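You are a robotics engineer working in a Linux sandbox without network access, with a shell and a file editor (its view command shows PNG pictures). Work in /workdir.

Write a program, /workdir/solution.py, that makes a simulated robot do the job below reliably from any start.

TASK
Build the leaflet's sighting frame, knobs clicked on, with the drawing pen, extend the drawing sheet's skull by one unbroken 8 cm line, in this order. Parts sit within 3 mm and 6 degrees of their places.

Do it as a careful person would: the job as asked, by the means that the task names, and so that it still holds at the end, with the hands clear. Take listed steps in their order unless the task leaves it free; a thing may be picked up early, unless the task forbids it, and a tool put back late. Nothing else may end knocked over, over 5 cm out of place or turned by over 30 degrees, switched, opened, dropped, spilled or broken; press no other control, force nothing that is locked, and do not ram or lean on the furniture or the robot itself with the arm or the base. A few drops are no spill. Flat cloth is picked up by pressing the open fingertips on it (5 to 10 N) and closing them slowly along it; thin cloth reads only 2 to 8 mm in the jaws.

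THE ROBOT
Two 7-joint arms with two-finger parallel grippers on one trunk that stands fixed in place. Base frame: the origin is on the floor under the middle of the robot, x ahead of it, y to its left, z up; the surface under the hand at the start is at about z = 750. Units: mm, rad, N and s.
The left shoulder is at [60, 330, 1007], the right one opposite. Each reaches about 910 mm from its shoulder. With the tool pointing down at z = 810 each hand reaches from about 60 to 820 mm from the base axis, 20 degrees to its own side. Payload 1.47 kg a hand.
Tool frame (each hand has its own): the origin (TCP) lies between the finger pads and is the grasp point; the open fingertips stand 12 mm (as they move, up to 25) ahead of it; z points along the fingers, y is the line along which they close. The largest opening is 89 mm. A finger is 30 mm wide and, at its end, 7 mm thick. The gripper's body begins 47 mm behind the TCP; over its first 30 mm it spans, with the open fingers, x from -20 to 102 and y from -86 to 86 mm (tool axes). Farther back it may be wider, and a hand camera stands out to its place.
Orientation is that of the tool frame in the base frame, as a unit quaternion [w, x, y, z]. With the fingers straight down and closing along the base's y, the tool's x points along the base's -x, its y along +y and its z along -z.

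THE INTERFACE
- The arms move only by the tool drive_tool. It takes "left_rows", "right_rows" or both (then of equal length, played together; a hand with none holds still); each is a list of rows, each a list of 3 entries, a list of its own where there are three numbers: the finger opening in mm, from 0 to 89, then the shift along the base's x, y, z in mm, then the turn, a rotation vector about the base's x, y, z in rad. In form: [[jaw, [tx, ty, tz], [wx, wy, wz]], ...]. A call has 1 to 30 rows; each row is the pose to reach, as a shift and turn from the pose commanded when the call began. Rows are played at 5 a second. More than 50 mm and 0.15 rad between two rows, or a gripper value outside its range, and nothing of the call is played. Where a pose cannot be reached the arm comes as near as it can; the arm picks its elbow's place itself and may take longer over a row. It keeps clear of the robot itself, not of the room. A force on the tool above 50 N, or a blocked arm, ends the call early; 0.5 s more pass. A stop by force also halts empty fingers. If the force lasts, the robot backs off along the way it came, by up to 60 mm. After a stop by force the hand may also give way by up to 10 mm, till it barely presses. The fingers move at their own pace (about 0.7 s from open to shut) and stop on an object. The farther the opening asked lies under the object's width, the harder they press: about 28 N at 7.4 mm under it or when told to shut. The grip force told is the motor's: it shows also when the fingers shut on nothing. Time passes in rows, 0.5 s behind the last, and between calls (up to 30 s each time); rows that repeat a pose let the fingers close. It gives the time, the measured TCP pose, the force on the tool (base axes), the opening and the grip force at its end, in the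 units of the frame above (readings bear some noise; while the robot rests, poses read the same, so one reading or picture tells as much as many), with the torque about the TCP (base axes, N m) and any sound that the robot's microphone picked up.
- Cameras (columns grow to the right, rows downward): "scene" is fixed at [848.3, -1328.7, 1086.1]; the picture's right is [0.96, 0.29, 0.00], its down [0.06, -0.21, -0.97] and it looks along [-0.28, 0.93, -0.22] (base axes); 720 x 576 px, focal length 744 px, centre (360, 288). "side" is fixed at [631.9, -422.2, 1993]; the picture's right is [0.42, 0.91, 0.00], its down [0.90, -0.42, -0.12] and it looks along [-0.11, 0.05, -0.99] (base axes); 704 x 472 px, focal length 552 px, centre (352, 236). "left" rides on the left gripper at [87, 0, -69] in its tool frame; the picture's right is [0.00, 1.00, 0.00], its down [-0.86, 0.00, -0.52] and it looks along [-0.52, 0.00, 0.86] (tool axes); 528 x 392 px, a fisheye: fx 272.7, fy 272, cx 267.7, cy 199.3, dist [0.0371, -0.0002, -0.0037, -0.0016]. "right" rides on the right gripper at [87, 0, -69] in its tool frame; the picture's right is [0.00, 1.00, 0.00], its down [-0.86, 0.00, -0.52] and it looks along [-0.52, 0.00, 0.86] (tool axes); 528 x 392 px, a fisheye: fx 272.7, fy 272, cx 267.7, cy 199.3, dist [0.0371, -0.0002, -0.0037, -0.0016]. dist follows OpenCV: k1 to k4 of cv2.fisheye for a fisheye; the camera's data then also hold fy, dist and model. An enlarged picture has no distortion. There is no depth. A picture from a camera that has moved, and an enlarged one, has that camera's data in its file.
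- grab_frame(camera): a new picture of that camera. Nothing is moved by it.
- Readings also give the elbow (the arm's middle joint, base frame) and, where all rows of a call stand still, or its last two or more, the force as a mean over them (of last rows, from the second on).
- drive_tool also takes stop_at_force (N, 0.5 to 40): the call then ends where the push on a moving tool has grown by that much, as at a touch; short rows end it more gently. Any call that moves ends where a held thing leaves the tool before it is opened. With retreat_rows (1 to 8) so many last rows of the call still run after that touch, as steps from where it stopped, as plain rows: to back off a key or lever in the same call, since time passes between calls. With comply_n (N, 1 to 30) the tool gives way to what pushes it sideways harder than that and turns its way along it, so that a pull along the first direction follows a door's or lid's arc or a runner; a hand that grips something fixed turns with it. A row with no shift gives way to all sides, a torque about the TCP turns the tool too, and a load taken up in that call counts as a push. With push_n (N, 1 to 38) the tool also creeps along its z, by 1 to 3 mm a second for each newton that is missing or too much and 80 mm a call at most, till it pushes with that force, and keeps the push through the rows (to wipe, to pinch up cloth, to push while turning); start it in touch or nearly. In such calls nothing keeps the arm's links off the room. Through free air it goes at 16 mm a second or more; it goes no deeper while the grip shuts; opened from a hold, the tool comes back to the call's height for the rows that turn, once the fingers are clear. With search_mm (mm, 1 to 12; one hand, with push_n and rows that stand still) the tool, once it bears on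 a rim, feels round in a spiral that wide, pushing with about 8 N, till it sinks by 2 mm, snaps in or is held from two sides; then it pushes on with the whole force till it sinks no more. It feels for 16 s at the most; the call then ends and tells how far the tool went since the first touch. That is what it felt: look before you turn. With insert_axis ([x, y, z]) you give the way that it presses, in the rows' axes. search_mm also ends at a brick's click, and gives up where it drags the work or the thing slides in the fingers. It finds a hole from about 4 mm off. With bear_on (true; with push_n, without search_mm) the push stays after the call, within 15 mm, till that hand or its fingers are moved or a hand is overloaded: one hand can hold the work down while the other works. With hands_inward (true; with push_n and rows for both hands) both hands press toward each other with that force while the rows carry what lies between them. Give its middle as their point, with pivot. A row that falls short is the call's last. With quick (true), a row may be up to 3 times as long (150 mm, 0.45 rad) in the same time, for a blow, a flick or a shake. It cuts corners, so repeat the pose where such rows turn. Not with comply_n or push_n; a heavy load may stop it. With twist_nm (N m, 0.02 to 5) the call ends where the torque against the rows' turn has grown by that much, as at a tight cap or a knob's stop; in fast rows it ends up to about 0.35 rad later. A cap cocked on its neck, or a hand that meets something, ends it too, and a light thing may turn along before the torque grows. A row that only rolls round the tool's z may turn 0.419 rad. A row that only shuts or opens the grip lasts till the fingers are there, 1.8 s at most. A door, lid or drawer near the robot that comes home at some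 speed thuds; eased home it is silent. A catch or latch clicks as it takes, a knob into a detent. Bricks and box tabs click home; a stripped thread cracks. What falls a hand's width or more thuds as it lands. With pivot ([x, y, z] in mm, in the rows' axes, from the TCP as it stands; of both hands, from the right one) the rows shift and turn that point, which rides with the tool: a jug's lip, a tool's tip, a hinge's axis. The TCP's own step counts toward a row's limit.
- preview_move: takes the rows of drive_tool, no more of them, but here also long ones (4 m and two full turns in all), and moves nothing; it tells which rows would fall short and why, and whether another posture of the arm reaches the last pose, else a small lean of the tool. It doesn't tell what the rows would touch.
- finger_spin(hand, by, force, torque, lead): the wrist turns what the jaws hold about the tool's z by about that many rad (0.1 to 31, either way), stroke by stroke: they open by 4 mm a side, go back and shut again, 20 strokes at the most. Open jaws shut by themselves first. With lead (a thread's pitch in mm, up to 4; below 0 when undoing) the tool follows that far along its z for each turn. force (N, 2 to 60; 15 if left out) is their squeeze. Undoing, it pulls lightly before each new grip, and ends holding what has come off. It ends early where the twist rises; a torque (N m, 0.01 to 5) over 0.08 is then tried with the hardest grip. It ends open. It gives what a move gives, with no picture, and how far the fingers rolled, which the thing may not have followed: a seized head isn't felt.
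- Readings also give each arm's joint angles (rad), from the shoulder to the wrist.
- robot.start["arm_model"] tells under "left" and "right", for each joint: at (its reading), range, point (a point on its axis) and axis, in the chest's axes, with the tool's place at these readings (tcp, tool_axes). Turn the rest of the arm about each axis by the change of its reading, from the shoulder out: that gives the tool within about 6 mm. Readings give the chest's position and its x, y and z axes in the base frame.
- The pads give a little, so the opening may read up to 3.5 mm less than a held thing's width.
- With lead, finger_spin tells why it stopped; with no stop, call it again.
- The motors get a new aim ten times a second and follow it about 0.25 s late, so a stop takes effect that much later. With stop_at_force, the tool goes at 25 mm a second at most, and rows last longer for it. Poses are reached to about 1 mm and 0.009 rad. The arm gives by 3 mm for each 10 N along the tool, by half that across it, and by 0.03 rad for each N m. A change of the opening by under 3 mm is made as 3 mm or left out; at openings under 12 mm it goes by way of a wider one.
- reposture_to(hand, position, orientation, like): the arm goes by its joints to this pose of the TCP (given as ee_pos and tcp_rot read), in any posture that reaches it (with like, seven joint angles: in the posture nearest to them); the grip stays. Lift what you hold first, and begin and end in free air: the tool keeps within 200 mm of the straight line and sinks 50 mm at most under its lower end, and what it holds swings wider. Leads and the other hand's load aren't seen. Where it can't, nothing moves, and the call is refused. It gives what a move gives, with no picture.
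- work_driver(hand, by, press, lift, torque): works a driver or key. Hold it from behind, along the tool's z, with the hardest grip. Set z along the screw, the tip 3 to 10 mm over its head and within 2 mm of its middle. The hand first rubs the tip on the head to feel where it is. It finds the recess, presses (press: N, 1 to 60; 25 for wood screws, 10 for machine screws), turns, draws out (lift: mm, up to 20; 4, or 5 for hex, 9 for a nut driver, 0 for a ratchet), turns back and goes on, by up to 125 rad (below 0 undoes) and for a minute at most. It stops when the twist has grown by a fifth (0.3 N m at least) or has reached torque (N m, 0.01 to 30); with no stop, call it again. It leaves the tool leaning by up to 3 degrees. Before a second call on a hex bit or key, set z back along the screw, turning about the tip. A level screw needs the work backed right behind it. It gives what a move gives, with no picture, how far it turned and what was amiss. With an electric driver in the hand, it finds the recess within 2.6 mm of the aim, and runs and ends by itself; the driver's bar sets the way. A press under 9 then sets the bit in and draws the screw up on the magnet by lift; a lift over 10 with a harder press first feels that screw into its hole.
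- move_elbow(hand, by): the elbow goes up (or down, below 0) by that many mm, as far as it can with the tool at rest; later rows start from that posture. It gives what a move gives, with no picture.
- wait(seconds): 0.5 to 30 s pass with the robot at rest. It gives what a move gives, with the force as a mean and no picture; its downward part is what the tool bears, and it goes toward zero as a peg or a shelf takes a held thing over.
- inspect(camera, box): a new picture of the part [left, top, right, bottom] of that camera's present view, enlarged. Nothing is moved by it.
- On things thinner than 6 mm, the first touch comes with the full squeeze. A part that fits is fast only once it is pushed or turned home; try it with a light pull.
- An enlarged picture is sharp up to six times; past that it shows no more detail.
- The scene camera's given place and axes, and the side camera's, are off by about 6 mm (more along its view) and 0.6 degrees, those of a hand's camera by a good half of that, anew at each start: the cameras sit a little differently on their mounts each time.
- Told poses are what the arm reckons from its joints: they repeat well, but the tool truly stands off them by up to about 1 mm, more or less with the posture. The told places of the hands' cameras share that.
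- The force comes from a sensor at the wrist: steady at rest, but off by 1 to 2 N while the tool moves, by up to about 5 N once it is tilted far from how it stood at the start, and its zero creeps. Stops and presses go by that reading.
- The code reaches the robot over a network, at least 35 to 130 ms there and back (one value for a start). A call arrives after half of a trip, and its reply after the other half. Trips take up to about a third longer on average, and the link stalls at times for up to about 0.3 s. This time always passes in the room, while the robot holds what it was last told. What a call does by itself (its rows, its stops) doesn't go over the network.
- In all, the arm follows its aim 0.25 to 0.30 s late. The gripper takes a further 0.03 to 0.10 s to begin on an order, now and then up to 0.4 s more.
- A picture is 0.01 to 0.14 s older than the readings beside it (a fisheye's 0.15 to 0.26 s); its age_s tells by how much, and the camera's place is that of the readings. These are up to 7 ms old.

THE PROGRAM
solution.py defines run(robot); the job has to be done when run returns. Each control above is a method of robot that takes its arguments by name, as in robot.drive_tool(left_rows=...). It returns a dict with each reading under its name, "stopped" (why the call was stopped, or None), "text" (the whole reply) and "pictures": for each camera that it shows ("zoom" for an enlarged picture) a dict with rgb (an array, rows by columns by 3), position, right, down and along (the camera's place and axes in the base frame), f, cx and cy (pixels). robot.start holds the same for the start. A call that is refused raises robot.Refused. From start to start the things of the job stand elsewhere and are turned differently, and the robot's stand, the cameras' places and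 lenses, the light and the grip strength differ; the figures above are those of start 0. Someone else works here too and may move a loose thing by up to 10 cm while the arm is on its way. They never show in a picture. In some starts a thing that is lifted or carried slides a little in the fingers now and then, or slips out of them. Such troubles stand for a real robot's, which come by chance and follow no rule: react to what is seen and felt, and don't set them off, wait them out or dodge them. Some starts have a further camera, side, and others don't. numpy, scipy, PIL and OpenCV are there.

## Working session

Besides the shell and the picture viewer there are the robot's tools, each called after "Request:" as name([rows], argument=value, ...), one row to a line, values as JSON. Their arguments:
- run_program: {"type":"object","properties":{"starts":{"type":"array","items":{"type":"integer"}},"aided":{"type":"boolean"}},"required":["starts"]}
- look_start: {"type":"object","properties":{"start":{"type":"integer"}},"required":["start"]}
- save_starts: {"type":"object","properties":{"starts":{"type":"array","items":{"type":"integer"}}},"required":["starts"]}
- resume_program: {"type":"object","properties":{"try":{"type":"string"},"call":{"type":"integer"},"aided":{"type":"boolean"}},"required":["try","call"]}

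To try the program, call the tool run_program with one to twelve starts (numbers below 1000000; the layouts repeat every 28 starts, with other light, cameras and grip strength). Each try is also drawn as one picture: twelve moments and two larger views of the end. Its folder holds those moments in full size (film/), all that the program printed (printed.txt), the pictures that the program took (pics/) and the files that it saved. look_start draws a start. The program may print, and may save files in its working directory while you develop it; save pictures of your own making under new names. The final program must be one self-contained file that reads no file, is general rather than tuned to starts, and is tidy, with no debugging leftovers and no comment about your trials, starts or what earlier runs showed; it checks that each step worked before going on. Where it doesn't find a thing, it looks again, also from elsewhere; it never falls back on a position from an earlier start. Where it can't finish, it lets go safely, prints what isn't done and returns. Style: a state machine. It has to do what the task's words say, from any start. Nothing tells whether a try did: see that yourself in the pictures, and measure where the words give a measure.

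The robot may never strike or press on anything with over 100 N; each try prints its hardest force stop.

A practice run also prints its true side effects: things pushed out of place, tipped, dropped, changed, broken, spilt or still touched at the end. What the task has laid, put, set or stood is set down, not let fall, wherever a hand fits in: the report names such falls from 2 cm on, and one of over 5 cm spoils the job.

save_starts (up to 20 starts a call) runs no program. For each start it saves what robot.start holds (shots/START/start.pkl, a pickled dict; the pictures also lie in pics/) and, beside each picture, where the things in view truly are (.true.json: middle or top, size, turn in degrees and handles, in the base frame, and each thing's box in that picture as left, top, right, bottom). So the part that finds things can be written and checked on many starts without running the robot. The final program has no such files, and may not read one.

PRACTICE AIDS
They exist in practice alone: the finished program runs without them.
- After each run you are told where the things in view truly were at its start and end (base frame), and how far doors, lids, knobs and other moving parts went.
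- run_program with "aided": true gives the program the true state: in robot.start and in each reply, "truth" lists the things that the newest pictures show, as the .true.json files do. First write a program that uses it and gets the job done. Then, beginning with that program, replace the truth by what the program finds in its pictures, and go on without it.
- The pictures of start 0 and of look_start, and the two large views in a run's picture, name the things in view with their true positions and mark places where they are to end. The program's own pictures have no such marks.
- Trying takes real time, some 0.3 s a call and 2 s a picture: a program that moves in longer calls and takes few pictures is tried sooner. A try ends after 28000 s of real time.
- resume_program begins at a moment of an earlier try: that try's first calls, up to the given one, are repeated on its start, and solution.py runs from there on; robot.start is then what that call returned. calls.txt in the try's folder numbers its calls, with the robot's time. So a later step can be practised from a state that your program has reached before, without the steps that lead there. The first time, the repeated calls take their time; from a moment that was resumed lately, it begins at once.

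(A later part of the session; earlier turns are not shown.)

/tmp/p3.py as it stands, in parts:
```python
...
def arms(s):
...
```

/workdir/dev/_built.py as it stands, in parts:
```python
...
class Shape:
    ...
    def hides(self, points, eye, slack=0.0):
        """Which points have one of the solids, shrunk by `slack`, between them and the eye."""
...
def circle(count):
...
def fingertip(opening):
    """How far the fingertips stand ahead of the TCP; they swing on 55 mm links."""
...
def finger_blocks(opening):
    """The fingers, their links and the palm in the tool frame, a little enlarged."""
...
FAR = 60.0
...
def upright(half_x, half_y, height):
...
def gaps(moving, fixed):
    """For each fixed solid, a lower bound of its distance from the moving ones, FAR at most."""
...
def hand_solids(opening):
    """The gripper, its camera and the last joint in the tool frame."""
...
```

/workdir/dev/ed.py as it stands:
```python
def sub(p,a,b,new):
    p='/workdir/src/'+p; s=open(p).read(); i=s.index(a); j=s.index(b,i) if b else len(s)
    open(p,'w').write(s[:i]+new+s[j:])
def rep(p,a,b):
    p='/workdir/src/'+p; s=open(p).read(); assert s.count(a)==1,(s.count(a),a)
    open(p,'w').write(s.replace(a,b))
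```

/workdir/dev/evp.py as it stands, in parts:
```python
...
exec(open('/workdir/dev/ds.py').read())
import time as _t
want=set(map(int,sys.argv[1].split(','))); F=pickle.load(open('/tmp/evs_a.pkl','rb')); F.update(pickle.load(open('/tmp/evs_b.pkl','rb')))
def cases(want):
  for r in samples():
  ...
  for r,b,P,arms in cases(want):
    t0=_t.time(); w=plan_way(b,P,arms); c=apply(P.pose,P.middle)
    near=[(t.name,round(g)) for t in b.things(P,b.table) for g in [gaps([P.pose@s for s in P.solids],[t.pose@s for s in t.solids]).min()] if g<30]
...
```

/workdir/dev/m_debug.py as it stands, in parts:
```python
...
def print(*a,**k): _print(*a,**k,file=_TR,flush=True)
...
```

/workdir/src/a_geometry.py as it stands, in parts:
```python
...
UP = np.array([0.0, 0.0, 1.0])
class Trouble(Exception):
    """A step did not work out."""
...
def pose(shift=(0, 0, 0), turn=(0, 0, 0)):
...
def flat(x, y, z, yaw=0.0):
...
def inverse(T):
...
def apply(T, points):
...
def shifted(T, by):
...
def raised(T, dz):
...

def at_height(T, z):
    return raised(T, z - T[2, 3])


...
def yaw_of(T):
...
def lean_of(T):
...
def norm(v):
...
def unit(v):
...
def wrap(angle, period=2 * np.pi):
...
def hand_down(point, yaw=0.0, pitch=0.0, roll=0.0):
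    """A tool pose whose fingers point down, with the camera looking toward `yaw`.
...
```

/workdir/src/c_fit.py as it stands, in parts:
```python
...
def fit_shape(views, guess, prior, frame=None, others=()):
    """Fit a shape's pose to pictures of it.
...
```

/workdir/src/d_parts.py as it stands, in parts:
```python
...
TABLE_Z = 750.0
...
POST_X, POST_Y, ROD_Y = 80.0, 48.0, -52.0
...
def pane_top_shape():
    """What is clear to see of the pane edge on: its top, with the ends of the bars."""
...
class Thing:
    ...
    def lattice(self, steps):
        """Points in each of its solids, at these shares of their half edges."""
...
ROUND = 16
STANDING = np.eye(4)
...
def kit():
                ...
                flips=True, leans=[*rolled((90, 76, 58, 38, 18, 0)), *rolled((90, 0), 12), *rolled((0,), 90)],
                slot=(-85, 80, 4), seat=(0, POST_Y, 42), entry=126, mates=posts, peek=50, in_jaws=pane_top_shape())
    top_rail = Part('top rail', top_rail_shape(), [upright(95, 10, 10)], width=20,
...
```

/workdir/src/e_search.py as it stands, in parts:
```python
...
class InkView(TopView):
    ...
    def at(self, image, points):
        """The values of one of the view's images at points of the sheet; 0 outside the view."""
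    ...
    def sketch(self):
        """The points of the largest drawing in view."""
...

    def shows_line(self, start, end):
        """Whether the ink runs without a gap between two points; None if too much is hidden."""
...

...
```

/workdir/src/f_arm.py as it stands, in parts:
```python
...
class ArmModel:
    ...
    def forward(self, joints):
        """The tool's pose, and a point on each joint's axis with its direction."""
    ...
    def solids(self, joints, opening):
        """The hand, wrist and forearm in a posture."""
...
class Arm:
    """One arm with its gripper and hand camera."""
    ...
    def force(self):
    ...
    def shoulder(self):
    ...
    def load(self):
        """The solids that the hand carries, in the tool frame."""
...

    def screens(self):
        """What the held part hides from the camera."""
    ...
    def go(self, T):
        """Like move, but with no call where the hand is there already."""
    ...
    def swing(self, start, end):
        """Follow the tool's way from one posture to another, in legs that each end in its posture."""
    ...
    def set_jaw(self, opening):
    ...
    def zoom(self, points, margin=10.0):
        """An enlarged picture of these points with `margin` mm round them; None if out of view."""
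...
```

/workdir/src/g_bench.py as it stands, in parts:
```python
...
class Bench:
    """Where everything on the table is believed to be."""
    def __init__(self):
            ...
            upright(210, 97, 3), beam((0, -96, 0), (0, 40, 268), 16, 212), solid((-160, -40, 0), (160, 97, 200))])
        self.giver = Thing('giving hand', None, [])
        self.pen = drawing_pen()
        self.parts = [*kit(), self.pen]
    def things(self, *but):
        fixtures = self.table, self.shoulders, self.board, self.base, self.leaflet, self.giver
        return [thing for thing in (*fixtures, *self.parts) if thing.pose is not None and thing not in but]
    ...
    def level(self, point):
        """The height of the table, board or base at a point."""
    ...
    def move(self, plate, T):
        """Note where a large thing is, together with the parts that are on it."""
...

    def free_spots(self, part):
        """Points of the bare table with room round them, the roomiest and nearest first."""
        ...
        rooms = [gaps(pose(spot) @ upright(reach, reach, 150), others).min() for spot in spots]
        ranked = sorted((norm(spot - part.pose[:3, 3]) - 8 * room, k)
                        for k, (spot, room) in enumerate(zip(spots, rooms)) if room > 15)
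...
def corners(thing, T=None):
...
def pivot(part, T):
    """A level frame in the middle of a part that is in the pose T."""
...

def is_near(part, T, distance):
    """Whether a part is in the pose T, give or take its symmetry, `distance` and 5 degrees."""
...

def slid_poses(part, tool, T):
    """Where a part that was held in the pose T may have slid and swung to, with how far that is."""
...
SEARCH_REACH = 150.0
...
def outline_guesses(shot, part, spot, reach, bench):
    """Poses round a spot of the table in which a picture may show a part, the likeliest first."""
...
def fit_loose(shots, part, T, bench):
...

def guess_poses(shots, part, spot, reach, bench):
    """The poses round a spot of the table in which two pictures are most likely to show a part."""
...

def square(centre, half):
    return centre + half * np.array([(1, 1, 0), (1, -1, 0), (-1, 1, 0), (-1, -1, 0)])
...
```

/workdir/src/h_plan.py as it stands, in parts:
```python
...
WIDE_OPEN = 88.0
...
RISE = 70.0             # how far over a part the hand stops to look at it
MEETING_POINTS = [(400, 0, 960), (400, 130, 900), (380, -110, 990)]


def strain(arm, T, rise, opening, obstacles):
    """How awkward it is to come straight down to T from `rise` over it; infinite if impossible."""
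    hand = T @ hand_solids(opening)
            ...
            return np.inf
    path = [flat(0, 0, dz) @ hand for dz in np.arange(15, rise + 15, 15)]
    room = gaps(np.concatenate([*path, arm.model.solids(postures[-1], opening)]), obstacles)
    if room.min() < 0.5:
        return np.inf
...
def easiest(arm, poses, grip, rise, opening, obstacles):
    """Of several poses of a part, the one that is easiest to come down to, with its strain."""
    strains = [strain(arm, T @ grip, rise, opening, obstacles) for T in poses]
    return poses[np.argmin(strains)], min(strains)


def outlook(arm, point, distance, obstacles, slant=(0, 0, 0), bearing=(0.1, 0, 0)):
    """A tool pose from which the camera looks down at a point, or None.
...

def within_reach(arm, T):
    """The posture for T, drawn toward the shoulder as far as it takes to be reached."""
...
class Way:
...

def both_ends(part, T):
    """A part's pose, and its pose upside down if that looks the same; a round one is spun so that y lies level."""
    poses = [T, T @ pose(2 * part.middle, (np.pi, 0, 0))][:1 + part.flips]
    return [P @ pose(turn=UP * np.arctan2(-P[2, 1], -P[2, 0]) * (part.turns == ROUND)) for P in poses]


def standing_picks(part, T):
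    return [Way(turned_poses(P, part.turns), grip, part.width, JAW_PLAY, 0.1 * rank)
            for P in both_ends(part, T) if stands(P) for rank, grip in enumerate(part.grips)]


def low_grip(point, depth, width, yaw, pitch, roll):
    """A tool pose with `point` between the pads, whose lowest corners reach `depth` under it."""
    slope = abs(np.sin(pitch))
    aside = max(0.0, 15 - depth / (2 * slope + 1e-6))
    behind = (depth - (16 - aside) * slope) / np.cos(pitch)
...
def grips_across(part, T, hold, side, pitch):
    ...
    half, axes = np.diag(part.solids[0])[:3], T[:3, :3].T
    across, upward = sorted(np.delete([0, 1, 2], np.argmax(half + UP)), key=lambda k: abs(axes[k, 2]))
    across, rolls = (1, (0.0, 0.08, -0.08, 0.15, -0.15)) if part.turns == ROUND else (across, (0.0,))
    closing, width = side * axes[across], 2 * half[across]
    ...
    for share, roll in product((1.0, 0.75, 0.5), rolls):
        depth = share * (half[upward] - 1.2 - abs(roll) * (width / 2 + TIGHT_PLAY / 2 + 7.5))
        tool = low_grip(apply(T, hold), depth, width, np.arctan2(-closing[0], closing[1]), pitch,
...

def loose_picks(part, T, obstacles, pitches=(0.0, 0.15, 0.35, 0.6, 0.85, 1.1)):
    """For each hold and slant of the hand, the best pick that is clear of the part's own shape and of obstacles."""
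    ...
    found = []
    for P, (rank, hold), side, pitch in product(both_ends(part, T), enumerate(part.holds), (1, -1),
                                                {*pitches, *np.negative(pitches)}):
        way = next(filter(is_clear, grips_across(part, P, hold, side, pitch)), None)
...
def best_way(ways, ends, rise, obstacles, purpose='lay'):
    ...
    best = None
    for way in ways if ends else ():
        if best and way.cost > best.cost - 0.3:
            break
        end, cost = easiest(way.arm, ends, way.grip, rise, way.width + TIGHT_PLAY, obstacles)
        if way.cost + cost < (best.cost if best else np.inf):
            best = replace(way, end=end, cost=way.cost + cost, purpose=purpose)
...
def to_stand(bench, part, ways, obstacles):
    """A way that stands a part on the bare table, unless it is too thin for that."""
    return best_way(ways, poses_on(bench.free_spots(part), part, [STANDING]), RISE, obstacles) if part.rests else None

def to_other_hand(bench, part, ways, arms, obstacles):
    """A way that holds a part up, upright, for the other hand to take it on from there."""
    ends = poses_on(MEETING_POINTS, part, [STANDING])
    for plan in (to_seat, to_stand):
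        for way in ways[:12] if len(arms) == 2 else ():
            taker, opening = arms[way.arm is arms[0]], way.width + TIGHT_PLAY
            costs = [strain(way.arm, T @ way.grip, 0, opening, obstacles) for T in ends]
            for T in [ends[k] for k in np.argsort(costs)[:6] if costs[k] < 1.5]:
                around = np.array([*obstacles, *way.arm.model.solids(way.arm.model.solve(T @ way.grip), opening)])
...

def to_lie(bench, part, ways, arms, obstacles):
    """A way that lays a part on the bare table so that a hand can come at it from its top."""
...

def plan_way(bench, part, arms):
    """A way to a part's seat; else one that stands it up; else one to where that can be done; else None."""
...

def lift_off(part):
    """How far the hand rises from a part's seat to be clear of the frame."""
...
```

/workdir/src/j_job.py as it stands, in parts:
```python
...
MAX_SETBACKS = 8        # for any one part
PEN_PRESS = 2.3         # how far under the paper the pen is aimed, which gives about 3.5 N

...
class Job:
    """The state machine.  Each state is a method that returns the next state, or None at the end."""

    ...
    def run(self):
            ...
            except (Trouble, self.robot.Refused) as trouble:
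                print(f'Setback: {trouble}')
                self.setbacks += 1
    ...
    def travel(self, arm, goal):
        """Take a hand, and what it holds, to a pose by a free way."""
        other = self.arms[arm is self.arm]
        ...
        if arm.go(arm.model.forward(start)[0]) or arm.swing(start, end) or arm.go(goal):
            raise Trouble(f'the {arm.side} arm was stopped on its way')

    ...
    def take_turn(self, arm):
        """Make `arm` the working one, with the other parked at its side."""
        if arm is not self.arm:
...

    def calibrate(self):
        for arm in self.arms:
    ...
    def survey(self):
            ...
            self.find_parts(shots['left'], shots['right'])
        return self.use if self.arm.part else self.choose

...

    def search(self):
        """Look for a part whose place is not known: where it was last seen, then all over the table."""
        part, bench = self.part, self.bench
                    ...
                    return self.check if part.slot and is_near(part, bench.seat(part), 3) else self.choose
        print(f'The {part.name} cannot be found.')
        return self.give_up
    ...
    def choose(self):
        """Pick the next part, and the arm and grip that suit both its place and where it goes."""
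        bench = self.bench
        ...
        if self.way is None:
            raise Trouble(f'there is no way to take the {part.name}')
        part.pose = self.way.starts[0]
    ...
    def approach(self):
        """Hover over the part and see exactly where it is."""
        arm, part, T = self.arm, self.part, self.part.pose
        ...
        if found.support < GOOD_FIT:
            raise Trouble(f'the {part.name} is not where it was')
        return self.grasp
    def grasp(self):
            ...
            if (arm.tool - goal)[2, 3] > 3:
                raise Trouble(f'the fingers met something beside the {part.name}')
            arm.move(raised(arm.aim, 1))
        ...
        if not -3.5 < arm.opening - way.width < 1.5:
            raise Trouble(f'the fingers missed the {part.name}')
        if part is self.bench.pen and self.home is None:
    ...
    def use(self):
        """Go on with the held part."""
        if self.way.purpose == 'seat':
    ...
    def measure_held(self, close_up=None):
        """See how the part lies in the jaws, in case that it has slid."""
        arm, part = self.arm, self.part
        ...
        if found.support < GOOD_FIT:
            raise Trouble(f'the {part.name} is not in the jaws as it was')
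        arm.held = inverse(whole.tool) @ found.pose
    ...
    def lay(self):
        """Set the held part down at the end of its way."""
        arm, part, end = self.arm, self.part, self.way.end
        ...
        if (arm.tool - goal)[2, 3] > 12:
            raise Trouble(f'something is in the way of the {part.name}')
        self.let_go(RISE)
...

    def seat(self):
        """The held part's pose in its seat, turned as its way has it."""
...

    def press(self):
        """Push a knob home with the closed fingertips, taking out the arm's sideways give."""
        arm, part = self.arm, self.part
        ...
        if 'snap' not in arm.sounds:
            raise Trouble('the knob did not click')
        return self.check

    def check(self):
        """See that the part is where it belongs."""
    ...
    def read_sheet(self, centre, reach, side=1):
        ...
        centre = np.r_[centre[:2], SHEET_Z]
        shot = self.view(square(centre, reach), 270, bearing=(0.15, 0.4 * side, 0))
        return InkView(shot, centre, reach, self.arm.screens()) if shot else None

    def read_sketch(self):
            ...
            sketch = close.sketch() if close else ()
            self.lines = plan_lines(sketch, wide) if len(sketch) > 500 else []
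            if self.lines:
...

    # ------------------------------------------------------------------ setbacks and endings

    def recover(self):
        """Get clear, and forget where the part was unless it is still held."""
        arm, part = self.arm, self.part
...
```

```bash
cd /workdir; export OMP_NUM_THREADS=1 OPENBLAS_NUM_THREADS=1; cat > /tmp/e2.py <<'EOF'
exec(open('/workdir/dev/ed.py').read())
rep('a_geometry.py','''import time
''','''import time
from contextlib import suppress
''')
rep('a_geometry.py','''def at_height(T, z):''','''def backed(T, distance):
    return T @ pose((0, 0, -distance))


def at_height(T, z):''')
rep('d_parts.py','''                slot=(-85, 80, 4), seat=(0, POST_Y, 42), entry=126, mates=posts, peek=50, in_jaws=pane_top_shape())''',
'''                holds=[(15, 0, 92), (50, 0, 92), (-50, 0, 92), (63, 0, 52), (-63, 0, 52)], slot=(-85, 80, 4),
                seat=(0, POST_Y, 42), entry=126, mates=posts, peek=50, in_jaws=pane_top_shape())''')
rep('e_search.py','''    def shows_line(self''','''    def shows_all(self, sketch):
        """Whether there is paper in view all round a sketch, so that none of it can be hidden."""
        return len(sketch) > 500 and self.at(self.paper, sketch[::10, None] + 5 * circle(8)).min() > 0.5

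    def shows_line(self''')
# bench
rep('g_bench.py','''        self.giver = Thing('giving hand', None, [])
''','''        self.helper = Thing('helping hand', None, [])
''')
rep('g_bench.py','self.leaflet, self.giver','self.leaflet, self.helper')
rep('g_bench.py','''    def free_spots(self, part):''','''    def known_places(self, part):
        """The poses that a part has in its place on the board, and on its way down to its seat."""
        heights = np.arange(0, part.entry + 10, 12)
        return [self.board.pose @ pose(part.slot), *(raised(self.seat(part), dz) for dz in heights)] if part.slot else []

    def free_spots(self, part, near):''')
rep('g_bench.py','norm(spot - part.pose[:3, 3]) - 8 * room','norm(spot - near[:3, 3]) - 8 * room')
sub('g_bench.py','def is_near','def slid_poses','''def both_ends(part, T):
    """A part's pose, and its pose upside down if that looks the same; a round one is spun so that y lies level."""
    poses = [T, T @ pose(2 * part.middle, (np.pi, 0, 0))][:1 + part.flips]
    return [P @ pose(turn=UP * np.arctan2(-P[2, 1], -P[2, 0]) * (part.turns == ROUND)) for P in poses]


def is_near(part, T, distance):
    """Whether a part is in the pose T, give or take its symmetry, `distance` and 5 degrees."""
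    apart = min((inverse(T) @ P for P in both_ends(part, part.pose)), key=lean_of)
    twist = 0 if part.turns == ROUND else wrap(yaw_of(apart), 2 * np.pi / part.turns)
    offset = (apply(apart, part.middle) - part.middle) * (1, 1, 0.75)
    return norm(offset) < distance and max(lean_of(apart), abs(twist)) < np.radians(5)


''')
sub('g_bench.py','def guess_poses','def square','''def guess_poses(shots, part, spot, reach, bench, hints):
    """The poses, round a spot of the table or near one of the hints, in which two pictures best show a part."""
    fits = [fit_loose(order, part, T, bench) for order in (shots, shots[::-1])
            for T in outline_guesses(order[0], part, spot, reach, bench)[:20]]
    fits = [fit for fit in fits if gaps(pivot(part, fit.pose) @ upright(1, 1, 1), bench.obstacles()).min() > 0]
    fits += [fit_loose(shots, part, T, bench) for T in hints]
    distinct = []
    for fit in sorted(fits, key=lambda fit: -fit.evidence):
        if all(norm(apply(fit.pose, part.middle) - apply(other.pose, part.middle)) > 15 for other in distinct):
            distinct.append(fit)
    return distinct


def settled(part, T, bench):
    """A fitted pose, right way up; where it is about to stand or lie on a top, made to do just that."""
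    T = min(both_ends(part, T), key=lean_of)
    middle = apply(T, part.middle)
    if lean_of(T) < 2 / part.size:
        T = flat(*middle - part.middle, yaw_of(T))
    lowest = min(apply(T, part.shape.points), key=lambda point: point[2] - bench.level(point))
    over = lowest[2] - bench.level(lowest)
    return raised(T, -over) if abs(over) < 2.5 else T


''')
# planning
rep('h_plan.py','''MEETING_POINTS''','''STAND_OFF = 40.0        # the last of the way to a part goes along the fingers
MEETING_POINTS''') if False else None
rep('h_plan.py','''MEETING_POINTS = [''','''STAND_OFF = 40.0        # how much of the way from there goes along the fingers
MEETING_POINTS = [''')
rep('h_plan.py','''    """How awkward it is to come straight down to T from `rise` over it; infinite if impossible."""''','''    """How awkward it is to get between T and `rise` over it; infinite if impossible."""''')
rep('h_plan.py','''    path = [flat(0, 0, dz) @ hand for dz in np.arange(15, rise + 15, 15)]
''','''    path = [flat(0, 0, dz) @ hand for dz in np.arange(15, rise + 15, 15)]
    path += [P @ hand_solids(opening) for P in (backed(T, STAND_OFF), over(T)) if rise and T[2, 2] > -0.99]
''')
rep('h_plan.py','''def strain(''','''def over(T):
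    """Where the hand stops to look before it goes to T."""
    return raised(backed(T, STAND_OFF), RISE - STAND_OFF)


def strain(''')
rep('g_bench.py','''    over = lowest[2] - bench.level(lowest)
    return raised(T, -over) if abs(over) < 2.5 else T''','''    gap = lowest[2] - bench.level(lowest)
    return raised(T, -gap) if abs(gap) < 2.5 else T''')
rep('h_plan.py','''def within_reach(''','''def two_outlooks(arm, points, distance, bench, slant):
    """Tool poses that show points from two sides, with little in the way; none if there are no two."""
    centre, obstacles = points.mean(0), bench.obstacles()
    goals = [outlook(arm, centre, distance, obstacles, slant + side) for side in (0 * UP, *0.5 * circle(6))]

    def back(T):
        return unit((T @ arm.mount)[:3, 3] - centre)

    def hidden(T):
        eye = centre + distance * back(T)
        shares = [shape.hides(apply(inverse(P), points), apply(inverse(P), eye)) for P, shape in bench.screens()]
        return np.any(shares, axis=0).mean() + 0.3 * norm(back(T) - unit(UP + slant))

    goals = sorted((T for T in goals if T is not None), key=hidden)
    return next(([goals[0], T] for T in goals[1:] if norm(back(T) - back(goals[0])) > 0.3), [])


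def within_reach(''')
sub('h_plan.py','def both_ends','def standing_picks','')
rep('h_plan.py','''key=lambda k: abs(axes[k, 2]))
''','''key=lambda k: abs(axes[k, 2]) + half[k] // 30)
''')
rep('h_plan.py','depth = share * (half[upward] - 1.2','depth = share * (min(half[upward], 10) - 1.2')
rep('h_plan.py','''        end, cost = easiest(way.arm, ends, way.grip, rise, way.width + TIGHT_PLAY, obstacles)
        if way.cost''','''        shut = way.grip @ hand_solids(way.width)
        open_ends = [T for T in ends if gaps(T @ shut, obstacles).min() > 0] or ends[:0]
        end, cost = easiest(way.arm, open_ends, way.grip, rise, way.width + TIGHT_PLAY, obstacles)
        if way.cost'''.replace(' or ends[:0]',''))
rep('h_plan.py','for way in ways if ends else ():','for way in ways:')
rep('h_plan.py','''    strains = [strain(arm, T @ grip, rise, opening, obstacles) for T in poses]
    return poses[np.argmin(strains)], min(strains)''','''    strains = [(T, strain(arm, T @ grip, rise, opening, obstacles)) for T in poses]
    return min(strains, key=lambda pair: pair[1], default=(None, np.inf))''')
rep('h_plan.py','''    return best_way(ways, poses_on(bench.free_spots(part), part, [STANDING]), RISE, obstacles) if part.rests else None''','''    ends = poses_on(bench.free_spots(part, part.pose), part, [STANDING] if part.rests else [])
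    return best_way(ways, ends, RISE, obstacles)''')
rep('h_plan.py','''            costs = [strain(way.arm, T @ way.grip, 0, opening, obstacles) for T in ends]''','''            costs = [sum(strain(way.arm, backed(T @ way.grip, back), 0, opening, obstacles) for back in (0, 90))
                     for T in ends]''')
rep('h_plan.py','if costs[k] < 1.5]','if costs[k] < 3]')
sub('h_plan.py','def to_lie','def plan_way','''def level_rests(part):
    return [T for rest in part.rests for T in turned_poses(rest, 1 if part.turns == ROUND else 2)]


def to_lie(bench, part, ways, arms, obstacles):
    """A way that lays a part, unless it lies free already, on the bare table within easy reach."""
    if gaps(part.pose @ np.array(part.solids), bench.obstacles(part, bench.table)).min() == FAR:
        return None
    ends = [T for T in poses_on(bench.free_spots(part, part.pose), part, level_rests(part) if ways else [])
            if reachable(loose_picks(part, T, obstacles, (1.1,)), arms, obstacles)]
    return best_way(ways, ends, RISE, obstacles)


''')
rep('h_plan.py','''def lift_off(part):''','''def plan_drag(bench, part, arms):
    """A stroke of the closed fingertips on top of a part that draws it into the open; None if there is none.

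    A part that rolls falls behind the fingertips, so the stroke starts with their front edge.
    """
    T, obstacles, ways = part.pose, bench.obstacles(part), []
    points = apply(T, part.lattice(np.linspace(-1, 1, 9)))
    foot = points[points[:, 2].argmin()]
    for heading in circle(12):
        rooms = np.array([gaps(shifted(T, far * heading) @ np.array(part.solids), obstacles) for far in (0, 12, 24, 36)])
        ahead = foot + 50 * heading
        if np.any(rooms < np.minimum(rooms[0], 2) - 1) or bench.level(ahead) < bench.level(foot) or ahead[0] < 270:
            continue
        for hold, (turn, lead) in product(apply(T, part.holds[:3]), ((0, 12), (np.pi, 12), (1.57, 5), (-1.57, 5))):
            top = np.r_[hold[:2], points[norm(points[:, :2] - hold[:2]) < 18, 2].max() + fingertip(0)]
            tool = hand_down(top - lead * heading, np.arctan2(heading[1], heading[0]) + turn)
            length = 3.5 * lead if part.turns == ROUND else 42
            cost = 3 * np.exp(-rooms[-1] / 20).sum() - length / 30
            ways.append(Way([T], inverse(T) @ tool, 0, 0, cost, end=shifted(T, length * heading)))
    strokes = (best_way([way], [way.end], RISE, obstacles, 'drag') for way in reachable(ways, arms, obstacles))
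    return next(filter(None, strokes), None)


def lift_off(part):''')
EOF
python /tmp/e2.py; cat > src/j_job.py.new <<'EOF'
# ---------------------------------------------------------------------------- the job

GOOD_FIT = 0.4
MAX_SETBACKS = 12       # for any one part, counting its detours
PRESS = 2.3             # how far under a top the pen or the fingertips are aimed, which gives about 3.5 N

# How far a pose may be off, along and about the axes, when it is fitted anew.
ON_A_TOP = (3, 3, 0.5, 0.002, 0.002, 0.03)
IN_A_SLOT = (2, 2, 0.3, 0.025, 0.005, 0.02)
ANYHOW = (2.5, 2.5, 8, 0.1, 0.1, 0.05)
IN_THE_JAWS = (1.5, 0.15, 3, 0.0012, 0.02, 0.0012)
SLID_DOWN = (0.2, 0.15, 3, 0.0012, 0.004, 0.0012)


class Job:
    """The state machine.  Each state is a method that returns the next state, or None at the end."""

    def __init__(self, robot):
        self.robot = robot
        self.arms = [Arm(robot, 'right'), Arm(robot, 'left')]       # the working arm comes first
        self.parked = False                                         # whether the other is out of the way
        self.bench = Bench()
        self.part = self.way = None
        self.setbacks = 0                                           # with this part
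        self.misses = 0                                             # of these, since it was last taken
        self.lean = np.zeros(3)                                     # how far its mate stands off its place
        self.home = None                                            # where the pen lay
        self.lines = []                                             # where its line may go
        self.drawn = False

    def run(self):
        state = self.calibrate
        while state:
            try:
                state = state()
            except (Trouble, self.robot.Refused) as trouble:
                print(f'Setback: {trouble}')
                state = self.after_setback(state)
        self.report()

    def after_setback(self, state):
        self.setbacks += 1
        self.misses += 1
        if state in (self.give_up, self.withdraw):
            return self.withdraw if state == self.give_up else None
        return self.recover if self.setbacks <= MAX_SETBACKS else self.give_up

    def report(self):
        missing = [f'seating the {part.name}' for part in self.bench.parts if part.slot and not part.done]
        missing += ['drawing the line'] * (not self.drawn)
        missing += ['putting the pen back'] * (self.home is not None and not self.bench.pen.done)
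        print(f'Not done: {", ".join(missing)}.' if missing else 'The frame is built and the line is drawn.')

    # ------------------------------------------------------------------ getting about

    @property
    def arm(self):
        return self.arms[0]

    def travel(self, arm, goal):
        """Take a hand, and what it holds, to a pose by a free way."""
        obstacles = [*self.bench.obstacles(), *self.arms[arm is self.arm].solids()]
        start, end = find_route(arm, goal, np.array(obstacles))
        if arm.go(arm.model.forward(start)[0]) or arm.swing(start, end) or arm.go(goal):
            raise Trouble(f'the {arm.side} arm was stopped on its way')

    def park(self, arm):
        side = np.sign(arm.shoulder[1])
        self.travel(arm, hand_down((150, 700 * side, 1150), 0.4 * side))

    def take_turn(self, arm):
        """Make `arm` the working one, with the other parked at its side."""
        if arm is not self.arm:
            self.arms.reverse()
            self.parked = False
        if not self.parked:
            self.park(self.arms[1])
            self.parked = True

    def view(self, points, goal):
        """An enlarged picture of some points from a tool pose."""
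        self.travel(self.arm, goal)
        return self.arm.zoom(points)

    # ------------------------------------------------------------------ finding things

@@KEEP1@@
    def search(self):
        """Look for a part whose place is not known: where it was last seen, then all over the table."""
        part, bench = self.part, self.bench
        spots = [np.array([x, y, TABLE_Z]) for x in (370, 650) for y in (-420, -160, 100, 360)]
        near = np.array([600, -50, TABLE_Z]) if part.last_seen is None else np.r_[part.last_seen[:2], TABLE_Z]
        for slant, needed in ((0 * UP, 0.5), (0.3 * circle(3)[self.setbacks % 3], 0.42)):
            for spot in [near, *sorted(spots, key=lambda spot: norm(spot - near))]:
                self.take_turn(min(self.arms, key=lambda arm: norm(spot - arm.shoulder) - 200 * (arm is self.arm)))
                wide = self.spot_part(square(spot, SEARCH_REACH), 340, SEARCH_REACH, slant, bench.known_places(part))
                close = [fit for guess in wide[:3] if guess.evidence > max(needed - 0.15, wide[0].evidence - 0.1)
                         for fit in self.spot_part(corners(part, guess.pose), 200, 12, slant, [guess.pose])[:1]]
                found = max(close, key=lambda fit: fit.evidence, default=None)
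                if found and found.evidence > needed:
                    part.pose = settled(part, found.pose, bench)
                    return self.take_stock
        print(f'The {part.name} cannot be found.')
        return self.give_up

    def spot_part(self, points, distance, reach, slant, hints):
        """Look at some points from two sides; the poses, within `reach` of their middle, that the part may have."""
        distance = max(distance, 1.4 * np.ptp(points[:, :2], axis=0).max() * (reach < SEARCH_REACH))
        shots = [self.view(points, goal) for goal in two_outlooks(self.arm, points, distance, self.bench, slant)]
        spot = np.r_[points.mean(0)[:2], TABLE_Z]
        return guess_poses(shots, self.part, spot, reach, self.bench, hints) if shots and all(shots) else []

    def take_stock(self):
        """A part that was lost may turn out to be in its seat."""
        part, bench = self.part, self.bench
        if part.name == 'knob' and norm(apply(part.pose, part.middle) - apply(bench.seat(part), 13 * UP)) < 4:
            part.pose = bench.seat(part)
            return self.press
        if part.slot and is_near(part, bench.seat(part), 2.5):
            part.pose, part.done = bench.seat(part), True
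        return self.choose

    # ------------------------------------------------------------------ taking a part

    def choose(self):
        """Pick the next part, and the arm and grip that suit both its place and where it goes."""
        part = next((part for part in self.bench.parts if not part.done), None)
        if part is not self.part:
            self.part, self.setbacks, self.misses = part, 0, 0
        if part is None:
            return self.withdraw
        if part.pose is None:
            return self.search
        self.way = self.plan()
        if self.way is None:
            raise Trouble(f'there is no way to take the {part.name}')
        part.pose = self.way.starts[0]
        self.take_turn(self.way.arm)
        return self.approach

    def plan(self):
        """A way for the part.  One that is hemmed in, or was missed again and again, is dragged clear first."""
        bench, part = self.bench, self.part
        if self.arms[1].part:
            return plan_way(bench, part, [self.arm])
        if part is bench.pen:
            way = plan_pen_way(bench, self.arms, part.pose if self.home is None else self.home, self.drawn)
        else:
            way = plan_way(bench, part, self.arms)
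        if self.setbacks and (way is None or self.misses % 4 == 3):
            return plan_drag(bench, part, self.arms) or way
        return way

    def approach(self):
        """Hover over the part and see exactly where it is."""
        arm, part, T = self.arm, self.part, self.part.pose
        hover = over(T @ self.way.grip)
        aside = hover[:3, 1] * np.sign(hover[:3, 1] @ (arm.shoulder - hover[:3, 3]))
        self.travel(arm, shifted(hover, part.peek * aside * (abs(aside[2]) < 0.2)))
        if arm.jaw < WIDE_OPEN:
            arm.set_jaw(WIDE_OPEN)
        views, others = [(arm.zoom(corners(part)), part.shape)], self.bench.screens(part)
        if lean_of(T) > 0.02:
            found = fit_shape(views, T, (2, 2, 0.5, 0.01, 0.01, 0.02), pivot(part, T), others)
            part.pose = found.pose
        else:
            found = fit_shape(views, T, (5, 5, 0.3, 0, 0, 0) if part.tint else IN_A_SLOT, others=others)
            foot = apply(found.pose, 0 * UP if part.peek else part.middle)
            part.pose = flat(*foot[:2], T[2, 3], yaw_of(found.pose))
        if found.support < GOOD_FIT:
            raise Trouble(f'the {part.name} is not where it was')
        if part is self.bench.pen and self.home is None:
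            self.home = part.pose
        return self.drag if self.way.purpose == 'drag' else self.grasp

    def grasp(self):
        arm, part, way = self.arm, self.part, self.way
        goal = part.pose @ way.grip
        arm.set_jaw(way.width + way.play)
        arm.move(backed(goal, STAND_OFF))
        if arm.move(goal, 10, stop_at_force=4):
            if norm((arm.tool - goal)[:3, 3]) > 3:
                raise Trouble(f'the fingers met something beside the {part.name}')
            arm.move(raised(arm.aim, 1))
        arm.set_jaw(0)
        if not -3.5 < arm.opening - way.width < 1.5:
            raise Trouble(f'the fingers missed the {part.name}')
        arm.part, arm.held = part, shifted(inverse(way.grip), apply(inverse(arm.tool), goal[:3, 3]) * (1, 0, 1))
        part.pose, self.misses = None, 0
        return self.take_over if self.arms[1].part else self.lift

    def lift(self):
        if self.arm.move(raised(self.arm.aim, 30), 10):
            raise Trouble(f'the {self.part.name} does not come free')
        return self.use

    def use(self):
        """Go on with the held part."""
        self.take_turn(self.arm)
        if self.way.purpose == 'draw':
            return self.draw if self.lines else self.read_sketch
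        return {'seat': self.carry, 'lay': self.lay, 'present': self.present}[self.way.purpose]

    def measure_held(self, close_up=None):
        """See how the part lies in the jaws, in case that it has slid."""
        arm, part = self.arm, self.part
        whole = arm.zoom(corners(part, arm.tool @ arm.held), 15)
        shape, prior = part.in_jaws or part.shape, SLID_DOWN if part.name == 'knob' else IN_THE_JAWS
        views = [(whole, shape)]
        fits = [(fit_shape(views, T, prior, whole.tool), far)
                for T, far in slid_poses(part, whole.tool, whole.tool @ arm.held)]
        found = max(fits, key=lambda fit: fit[0].support - 0.002 * fit[1])[0]
        if close_up:
            found = fit_shape([*views, (close_up, shape)], found.pose, prior, whole.tool)
        if found.support < GOOD_FIT:
            raise Trouble(f'the {part.name} is not in the jaws as it was')
        arm.held = inverse(whole.tool) @ found.pose

    def let_go(self, rise):
        arm, part = self.arm, self.part
        part.pose, arm.part = arm.tool @ arm.held, None
        arm.set_jaw(self.way.width + TIGHT_PLAY)
        arm.move(raised(arm.aim, rise), 20)

    def lay(self):
        """Set the held part down at the end of its way."""
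        arm, part, end = self.arm, self.part, self.way.end
        self.travel(arm, raised(end @ inverse(arm.held), 35))
        with suppress(Trouble):
            self.measure_held()
        goal = end @ inverse(arm.held)
        arm.move(raised(goal, 25))
        arm.move(raised(goal, -6), 5, stop_at_force=3)
        if (arm.tool - goal)[2, 3] > 20:
            raise Trouble(f'something is in the way of the {part.name}')
        self.let_go(RISE)
        part.pose = end
        self.setbacks += 1
        return self.check if part is self.bench.pen and self.drawn else self.choose

    # ------------------------------------------------------------------ detours

    def drag(self):
        """Draw the part into the open under the closed fingertips."""
        arm, part, way = self.arm, self.part, self.way
        touch, stroke = part.pose @ way.grip, (way.end - way.starts[0])[:3, 3]
        arm.set_jaw(0)
        arm.move(raised(touch, 10))
        arm.move(raised(touch, -6), 2, stop_at_force=2)
        arm.move(at_height(touch, arm.tool[2, 3] - PRESS))
        arm.move(shifted(arm.aim, stroke), 3, stop_at_force=12)
        arm.move(raised(arm.aim, RISE), 10)
        arm.set_jaw(WIDE_OPEN)
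        part.last_seen, part.pose = apply(part.pose, part.middle) + stroke, None
        self.setbacks += 1
        self.misses += 1
        return self.search

    def present(self):
        """Hold the part upright for the other hand, which goes on from here."""
        arm, part = self.arm, self.part
        self.travel(arm, self.way.end @ inverse(arm.held))
        self.measure_held()
        arm.move(self.way.end @ inverse(arm.held))
        part.pose = arm.tool @ arm.held
        self.bench.helper = Thing('helping hand', finger_blocks(arm.opening),
                                  inverse(arm.tool) @ arm.model.solids(arm.joints, self.way.width + TIGHT_PLAY), arm.tool)
        self.arms.reverse()
        return self.choose

    def take_over(self):
        """Both hands hold the part: the one that brought it lets go."""
        giver = self.arms[1]
        giver.part = self.bench.helper.pose = None
        giver.set_jaw(giver.opening + TIGHT_PLAY)
        giver.move(backed(giver.aim, 90), 15)
        self.parked = False
        return self.lift

    # ------------------------------------------------------------------ seating a part

@@KEEP2@@
    def press(self):
        """Push a knob home with the closed fingertips, taking out the arm's sideways give."""
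        part, obstacles = self.part, self.bench.obstacles(self.part)
        tips = Way(turned_poses(part.pose, ROUND), hand_down((0, 0, part.height + fingertip(0))), 0, 0, 0)
        way = next(iter(reachable([tips], [self.arm], obstacles) or reachable([tips], self.arms, obstacles)), None)
        if way is None:
            raise Trouble('the knob is out of reach')
        arm, touch = way.arm, way.starts[0] @ way.grip
        self.take_turn(arm)
        arm.set_jaw(0)
        self.travel(arm, raised(touch, 12))
        arm.move(raised(touch, -4), 4, stop_at_force=3)
        for _ in range(16):
            if 'snap' in arm.sounds or arm.force[2] > 42:
                break
            arm.move(shifted(arm.aim, [*(touch - arm.tool)[:2, 3], -np.clip(0.3 * (48 - arm.force[2]), 1, 3)]))
        home = 'snap' in arm.sounds or arm.force[2] > 42 and abs(arm.tool - touch)[2, 3] < 2
        arm.move(raised(touch, 40), 4)
        if not home:
            raise Trouble('the knob did not click')
        return self.check

@@KEEP3@@
    # ------------------------------------------------------------------ setbacks and endings

    def recover(self):
        """Get clear, and forget where the part was unless it is still held."""
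        part = self.part
        if part is None:
            return self.calibrate
        if self.arms[1].part:
            self.retreat(self.arm)
            self.arms.reverse()
            self.bench.helper.pose = None
            self.way = replace(self.way, purpose='present', end=part.pose, width=self.arm.opening)
        arm = self.arm
        if arm.part and arm.opening < 1.5:
            part.pose, arm.part = arm.tool @ arm.held, None
        if part.pose is not None:
            part.last_seen, part.pose = apply(part.pose, part.middle), None
        self.retreat(arm)
        return self.survey

    def retreat(self, arm):
        """Take a hand straight up, letting go of all but the part that it carries."""
        arm.sounds = ''
        if not arm.part:
            arm.set_jaw(min(WIDE_OPEN, arm.opening + TIGHT_PLAY))
        arm.move(raised(arm.aim, np.clip(1000 - arm.aim[2, 3], 60, 150)), 10)
        if not arm.part:
            arm.set_jaw(WIDE_OPEN)

    def resume(self):
        """Go on after a survey.  A hold that has failed again and again is given up for a new one."""
        if not self.arm.part:
            return self.choose
        end = self.place_to_put() if self.misses > 2 and self.part.rests else None
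        if end is not None:
            self.way, self.misses = replace(self.way, purpose='lay', end=end), 0
        return self.use

    def place_to_put(self):
        """A pose on the bare table for the held part; None if the hand can reach none."""
        arm, part = self.arm, self.part
        ends = poses_on(self.bench.free_spots(part, arm.tool), part, [STANDING] * bool(part.slot) + level_rests(part))
        end, cost = easiest(arm, ends, inverse(arm.held), RISE, arm.opening + TIGHT_PLAY, self.bench.obstacles())
        return end if cost < np.inf else None

    def give_up(self):
        """Set down what is held: on the bare table, or else right below."""
        if self.arms[1].part:
            self.arms.reverse()
            self.bench.helper.pose = self.part.pose = None
            self.parked = False
        arm = self.arm
        if arm.part:
            with suppress(Trouble):
                self.take_turn(arm)
                end = self.place_to_put()
                if end is not None:
                    self.travel(arm, raised(end @ inverse(arm.held), 35))
            arm.move(at_height(arm.aim, TABLE_Z), stop_at_force=3)
            self.let_go(RISE)
        return self.withdraw

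    def withdraw(self):
        for arm in self.arms[:1 if self.parked else 2]:
            self.park(arm)
        return None


def run(robot):
    Job(robot).run()
EOF
python - <<'EOF'
old=open('/workdir/src/j_job.py').read(); new=open('/workdir/src/j_job.py.new').read()
cut=lambda a,b: old[old.index(a):old.index(b)].rstrip()+'\n'
new=new.replace('@@KEEP1@@',cut('    def calibrate(self)','    def search(self)')).replace('@@KEEP2@@',cut('    def seat(self)','    def press(self)')).replace('@@KEEP3@@',cut('    def check(self)','    # ------------------------------------------------------------------ setbacks'))
open('/workdir/src/j_job.py','w').write(new); import os; os.remove('/workdir/src/j_job.py.new')
exec(open('/workdir/dev/ed.py').read())
rep('j_job.py','return self.use if self.arm.part else self.choose','return self.resume')
rep('j_job.py','PEN_PRESS','PRESS')
rep('j_job.py','''        shot = self.view(square(centre, reach), 270, bearing=(0.15, 0.4 * side, 0))
''','''        goal = outlook(self.arm, centre, 270, self.bench.obstacles(), bearing=(0.15, 0.4 * side, 0))
        shot = goal is not None and self.view(square(centre, reach), goal)
''')
rep('j_job.py','''            self.lines = plan_lines(sketch, wide) if len(sketch) > 500 else []''','''            self.lines = plan_lines(sketch, wide) if close and close.shows_all(sketch) else []''')
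rep('f_arm.py','''    def screens(self):''','''    def solids(self):
        """The arm and its load where they are."""
        return [*self.model.solids(self.joints, self.opening), *(self.tool @ box for box in self.load())]

    def screens(self):''')
rep('h_plan.py','''obstacles, slant=(0, 0, 0), bearing''','''obstacles, slant=0 * UP, bearing''')
EOF
sed -i "s/t0=_t.time(); w=plan_way(b,P,arms);/t0=_t.time(); w=plan_way(b,P,arms) or plan_drag(b,P,arms);/" dev/evp.py
(python dev/evp.py 6,8,9 > /tmp/o1 2>&1 &  python dev/evp.py 5,7 > /tmp/o2 2>&1; wait); cat /tmp/o1 /tmp/o2 | grep -v 't 0 .*lean 0.[012]' | cut -c1-150
```

```text
14 knob t 85 [528. -71. 760.] | seat left c8.4 lean 1.10 end [ 535. -129.  906.] 0s 
14 peep sight t 102 [446.  27. 758.] | present right c3.7 lean 0.35 end [400. 130. 900.] 1s 
15 knob t 85 [ 435. -208.  782.] | lay right c8.3 lean 0.85 end [450. 390. 759.] 14s 
15 peep sight t 99 [ 453. -240.  780.] | None 0s [('base', -2), ('bottom rail', 11), ('grid pane', 21), ('sight rod', 27), ('sight sleeve', 22)]
16 sight sleeve t 90 [ 324. -193.  759.] | seat right c4.9 lean 0.60 end [ 448. -341.  772.] 1s 
17 knob t 84 [ 378. -117.  778.] | seat right c11.9 lean 0.85 end [ 455. -370.  906.] 0s 
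17 sight sleeve t 90 [ 421. -102.  777.] | seat left c10.0 lean 0.15 end [ 345. -303.  772.] 2s 
19 knob t 84 [ 291. -102.  760.] | lay right c5.1 lean 0.15 end [530. -30. 759.] 18s 
19 peep sight t 102 [399.  54. 776.] | drag right c7.8 lean 0.00 end [399. 102. 780.] 1s 
20 sight sleeve t 90 [382. -90. 777.] | seat right c5.9 lean 0.60 end [ 433. -290.  772.] 3s 
20 peep sight t 102 [ 354. -133.  758.] | drag left c16.1 lean 0.00 end [ 335. -126.  762.] 0s 
21 knob t 0 [ 398. -161.  760.] | seat left c10.1 lean 1.10 end [ 439. -295.  906.] 2s 
21 sight sleeve t 90 [ 294. -125.  759.] | None 1s [('board', -1), ('base', 25)]
22 peep sight t 102 [ 388. -114.  758.] | present right c4.0 lean 0.35 end [400. 130. 900.] 1s 
24 knob t 0 [ 420. -356.  760.] | None 1s [('leaflet', 0)]
24 sight sleeve t 90 [ 373. -185.  781.] | seat left c3.2 lean 0.35 end [ 390. -191.  772.] 1s 
24 peep sight t 102 [458. -65. 758.] | None 0s [('board', 8), ('base', 7), ('post', 21)]
25 knob t 180 [ 291. -199.  760.] | drag left c7.5 lean 0.00 end [ 270. -163.  770.] 4s 
25 sight sleeve t 0 [ 380. -160.  792.] | seat left c10.3 lean 0.62 end [ 357. -260.  772.] 1s 
14 knob t 85 [306. 130. 778.] | seat left c12.0 lean 0.86 end [388. -67. 906.] 0s 
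14 sight rod t 15 [410. 162. 797.] | seat left c0.9 lean 0.26 end [ 423. -190.  754.] 1s 
15 knob t 84 [318. -22. 778.] | lay right c5.3 lean 0.15 end [290. 330. 759.] 18s 
15 sight rod t 90 [403. -18. 773.] | seat right c4.8 lean 0.60 end [ 398. -236.  754.] 1s 
16 knob t 84 [291.  -1. 778.] | lay right c5.3 lean 0.15 end [ 530. -150.  759.] 19s 
16 sight rod t 90 [397.  39. 773.] | seat right c5.7 lean 0.85 end [ 448. -341.  754.] 2s 
19 knob t 85 [312.  66. 778.] | lay right c6.5 lean 0.15 end [523. -27. 759.] 21s 
19 sight rod t 90 [ 237. -313.  755.] | lay left c6.9 lean 0.15 end [476. 434. 755.] 13s 
20 sight rod t 90 [ 424. -390.  755.] | seat right c3.8 lean 0.35 end [ 433. -290.  754.] 1s 
22 knob t 84 [361.  62. 778.] | lay right c5.4 lean 0.00 end [ 530. -150.  759.] 20s 
22 sight rod t 90 [420.  55. 773.] | seat left c4.1 lean 0.35 end [ 371. -182.  754.] 2s 
23 knob t 180 [288.  72. 778.] | drag right c16.7 lean 0.00 end [324.  93. 788.] 4s 
23 sight rod t 90 [312.  47. 773.] | seat left c6.3 lean 0.60 end [ 313. -237.  754.] 1s 
24 sight rod t 90 [427.  47. 773.] | seat right c4.2 lean 0.35 end [ 390. -191.  754.] 2s 
25 sight rod t 90 [345.  16. 773.] | seat right c4.9 lean 0.85 end [ 357. -260.  754.] 1s 
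```

```bash
cd /workdir; export OMP_NUM_THREADS=1 OPENBLAS_NUM_THREADS=1; cat > /tmp/e3.py <<'EOF'
exec(open('/workdir/dev/ed.py').read())
sub('h_plan.py','def plan_drag','def lift_off','''def fingertips_on(point, heading):
    """Poses of the closed hand that touch a point with the fingertips' front edge, and how far they reach back."""
    yaw, tip = np.arctan2(heading[1], heading[0]), fingertip(0)
    level = [(hand_down(point - lead * heading + tip * UP, yaw + turn), 2 * lead)
             for turn, lead in ((0, 12), (np.pi, 12), (np.pi / 2, 5), (-np.pi / 2, 5))]
    leaning = [(hand_down(point, yaw + turn, pitch) @ pose((np.sign(pitch) * 15, 0, -tip)), 5)
               for turn in np.arange(8) * np.pi / 4 for pitch in (0.4, -0.4, 0.75)]
    return level + leaning


def plan_drag(bench, part, arms):
    """A stroke of the closed fingertips on top of a part that draws it into the open; None if there is none.

    A part that rolls falls behind the fingertips, which limits the stroke.
    """
    T, obstacles, ways = part.pose, bench.obstacles(part), []
    points = apply(T, part.lattice(np.linspace(-1, 1, 9)))
    foot = points[points[:, 2].argmin()]
    for heading, far in product(circle(16), (20, 42)):
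        rooms = np.array([gaps(shifted(T, step * heading) @ np.array(part.solids), obstacles)
                          for step in np.linspace(0, far, 4)])
        ahead = foot + (far + 10) * heading
        if np.any(rooms < np.minimum(rooms[0], 2) - 1) or bench.level(ahead) < bench.level(foot) or ahead[0] < 250:
            continue
        rolls = (part.turns == ROUND) * norm(np.cross(T[:3, 2], heading))
        for hold in apply(T, part.holds[:3]):
            top = np.r_[hold[:2], points[norm(points[:, :2] - hold[:2]) < 18, 2].max() + 1]
            for tool, span in fingertips_on(top, heading):
                cost = 10 * np.exp(-rooms[-1] / 20).sum() + max(0, rolls * far / 2 - span) / 4 + tool[2, 2] - far / 40
                ways.append(Way([T], inverse(T) @ tool, 0, 0, cost, end=shifted(T, far * heading)))
    strokes = (best_way(reachable([way], arms, obstacles), [way.end], RISE, obstacles, 'drag')
               for way in sorted(ways, key=lambda way: way.cost))
    return next(filter(None, strokes), None)


''')
rep('h_plan.py','''    ends = poses_on(MEETING_POINTS, part, [STANDING])
''','''    takes = [T @ grip @ hand_solids(part.width + JAW_PLAY) for T in turned_poses(STANDING, part.turns) for grip in part.grips]
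    ways = [way for way in ways if any(gaps(way.grip @ hand_solids(way.width + way.play), take).min() > 3 for take in takes)]
    ends = poses_on(MEETING_POINTS, part, [STANDING])
''')
rep('h_plan.py','''    ends = [T for T in poses_on(bench.free_spots(part, part.pose), part, level_rests(part) if ways else [])
            if reachable(loose_picks(part, T, obstacles, (1.1,)), arms, obstacles)]
''','''    ends = [T for T in poses_on(bench.free_spots(part, part.pose), part, level_rests(part) if ways else [])
            if any(reachable([way], arms, obstacles) for way in loose_picks(part, T, obstacles, (1.1,)) if way.grip[2, 2] < 0)]
''')
rep('h_plan.py','''pitches=(0.0, 0.15, 0.35, 0.6, 0.85, 1.1)):''','''pitches=PITCHES):''')
rep('h_plan.py','''    for P, (rank, hold), side, pitch in product(both_ends(part, T), enumerate(part.holds), (1, -1),
                                                {*pitches, *np.negative(pitches)}):''','''    for P, (rank, hold), side, pitch in product(both_ends(part, T), enumerate(part.holds), (1, -1), pitches):''')
rep('h_plan.py','''MEETING_POINTS = [''','''PITCHES = (0.0, 0.15, -0.15, 0.35, -0.35, 0.6, -0.6, 0.85, -0.85, 1.1)
MEETING_POINTS = [''')
EOF
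python /tmp/e3.py
(python dev/evp.py 6,8,9 > /tmp/o1 2>&1 &  python dev/evp.py 5,7 > /tmp/o2 2>&1; wait); cat /tmp/o1 /tmp/o2 | grep -v '| seat' | cut -c1-150
```

```text
14 peep sight t 102 [446.  27. 758.] | lay right c4.6 lean 0.35 end [307. -37. 762.] 2s 
15 knob t 85 [ 435. -208.  782.] | lay right c8.6 lean 0.85 end [ 290. -350.  759.] 2s 
15 peep sight t 99 [ 453. -240.  780.] | drag left c34.6 lean 0.40 end [ 421. -297.  783.] 0s 
19 knob t 84 [ 291. -102.  760.] | lay right c5.1 lean 0.15 end [530. -30. 759.] 3s 
19 peep sight t 102 [399.  54. 776.] | drag left c26.0 lean 0.00 end [408.  95. 780.] 0s 
20 peep sight t 102 [ 354. -133.  758.] | drag right c33.3 lean 0.40 end [ 338. -142.  762.] 0s 
21 sight sleeve t 90 [ 294. -125.  759.] | drag right c31.3 lean 0.40 end [ 235. -144.  760.] 1s 
22 peep sight t 102 [ 388. -114.  758.] | present right c4.0 lean 0.35 end [400. 130. 900.] 1s 
24 knob t 0 [ 420. -356.  760.] | None 2s [('leaflet', 0)]
24 peep sight t 102 [458. -65. 758.] | drag right c44.0 lean 0.40 end [440. -67. 762.] 0s 
25 knob t 180 [ 291. -199.  760.] | drag left c23.0 lean 0.00 end [ 252. -215.  770.] 4s 
15 knob t 84 [318. -22. 778.] | lay right c5.3 lean 0.15 end [290. 330. 759.] 5s 
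16 knob t 84 [291.  -1. 778.] | lay right c5.3 lean 0.15 end [ 530. -150.  759.] 5s 
19 knob t 85 [312.  66. 778.] | lay right c6.5 lean 0.15 end [523. -27. 759.] 6s 
19 sight rod t 90 [ 237. -313.  755.] | lay left c6.9 lean 0.15 end [476. 434. 755.] 3s 
22 knob t 84 [361.  62. 778.] | lay right c5.4 lean 0.00 end [ 530. -150.  759.] 5s 
23 knob t 180 [288.  72. 778.] | drag right c40.6 lean 0.40 end [330.  72. 788.] 4s 
```

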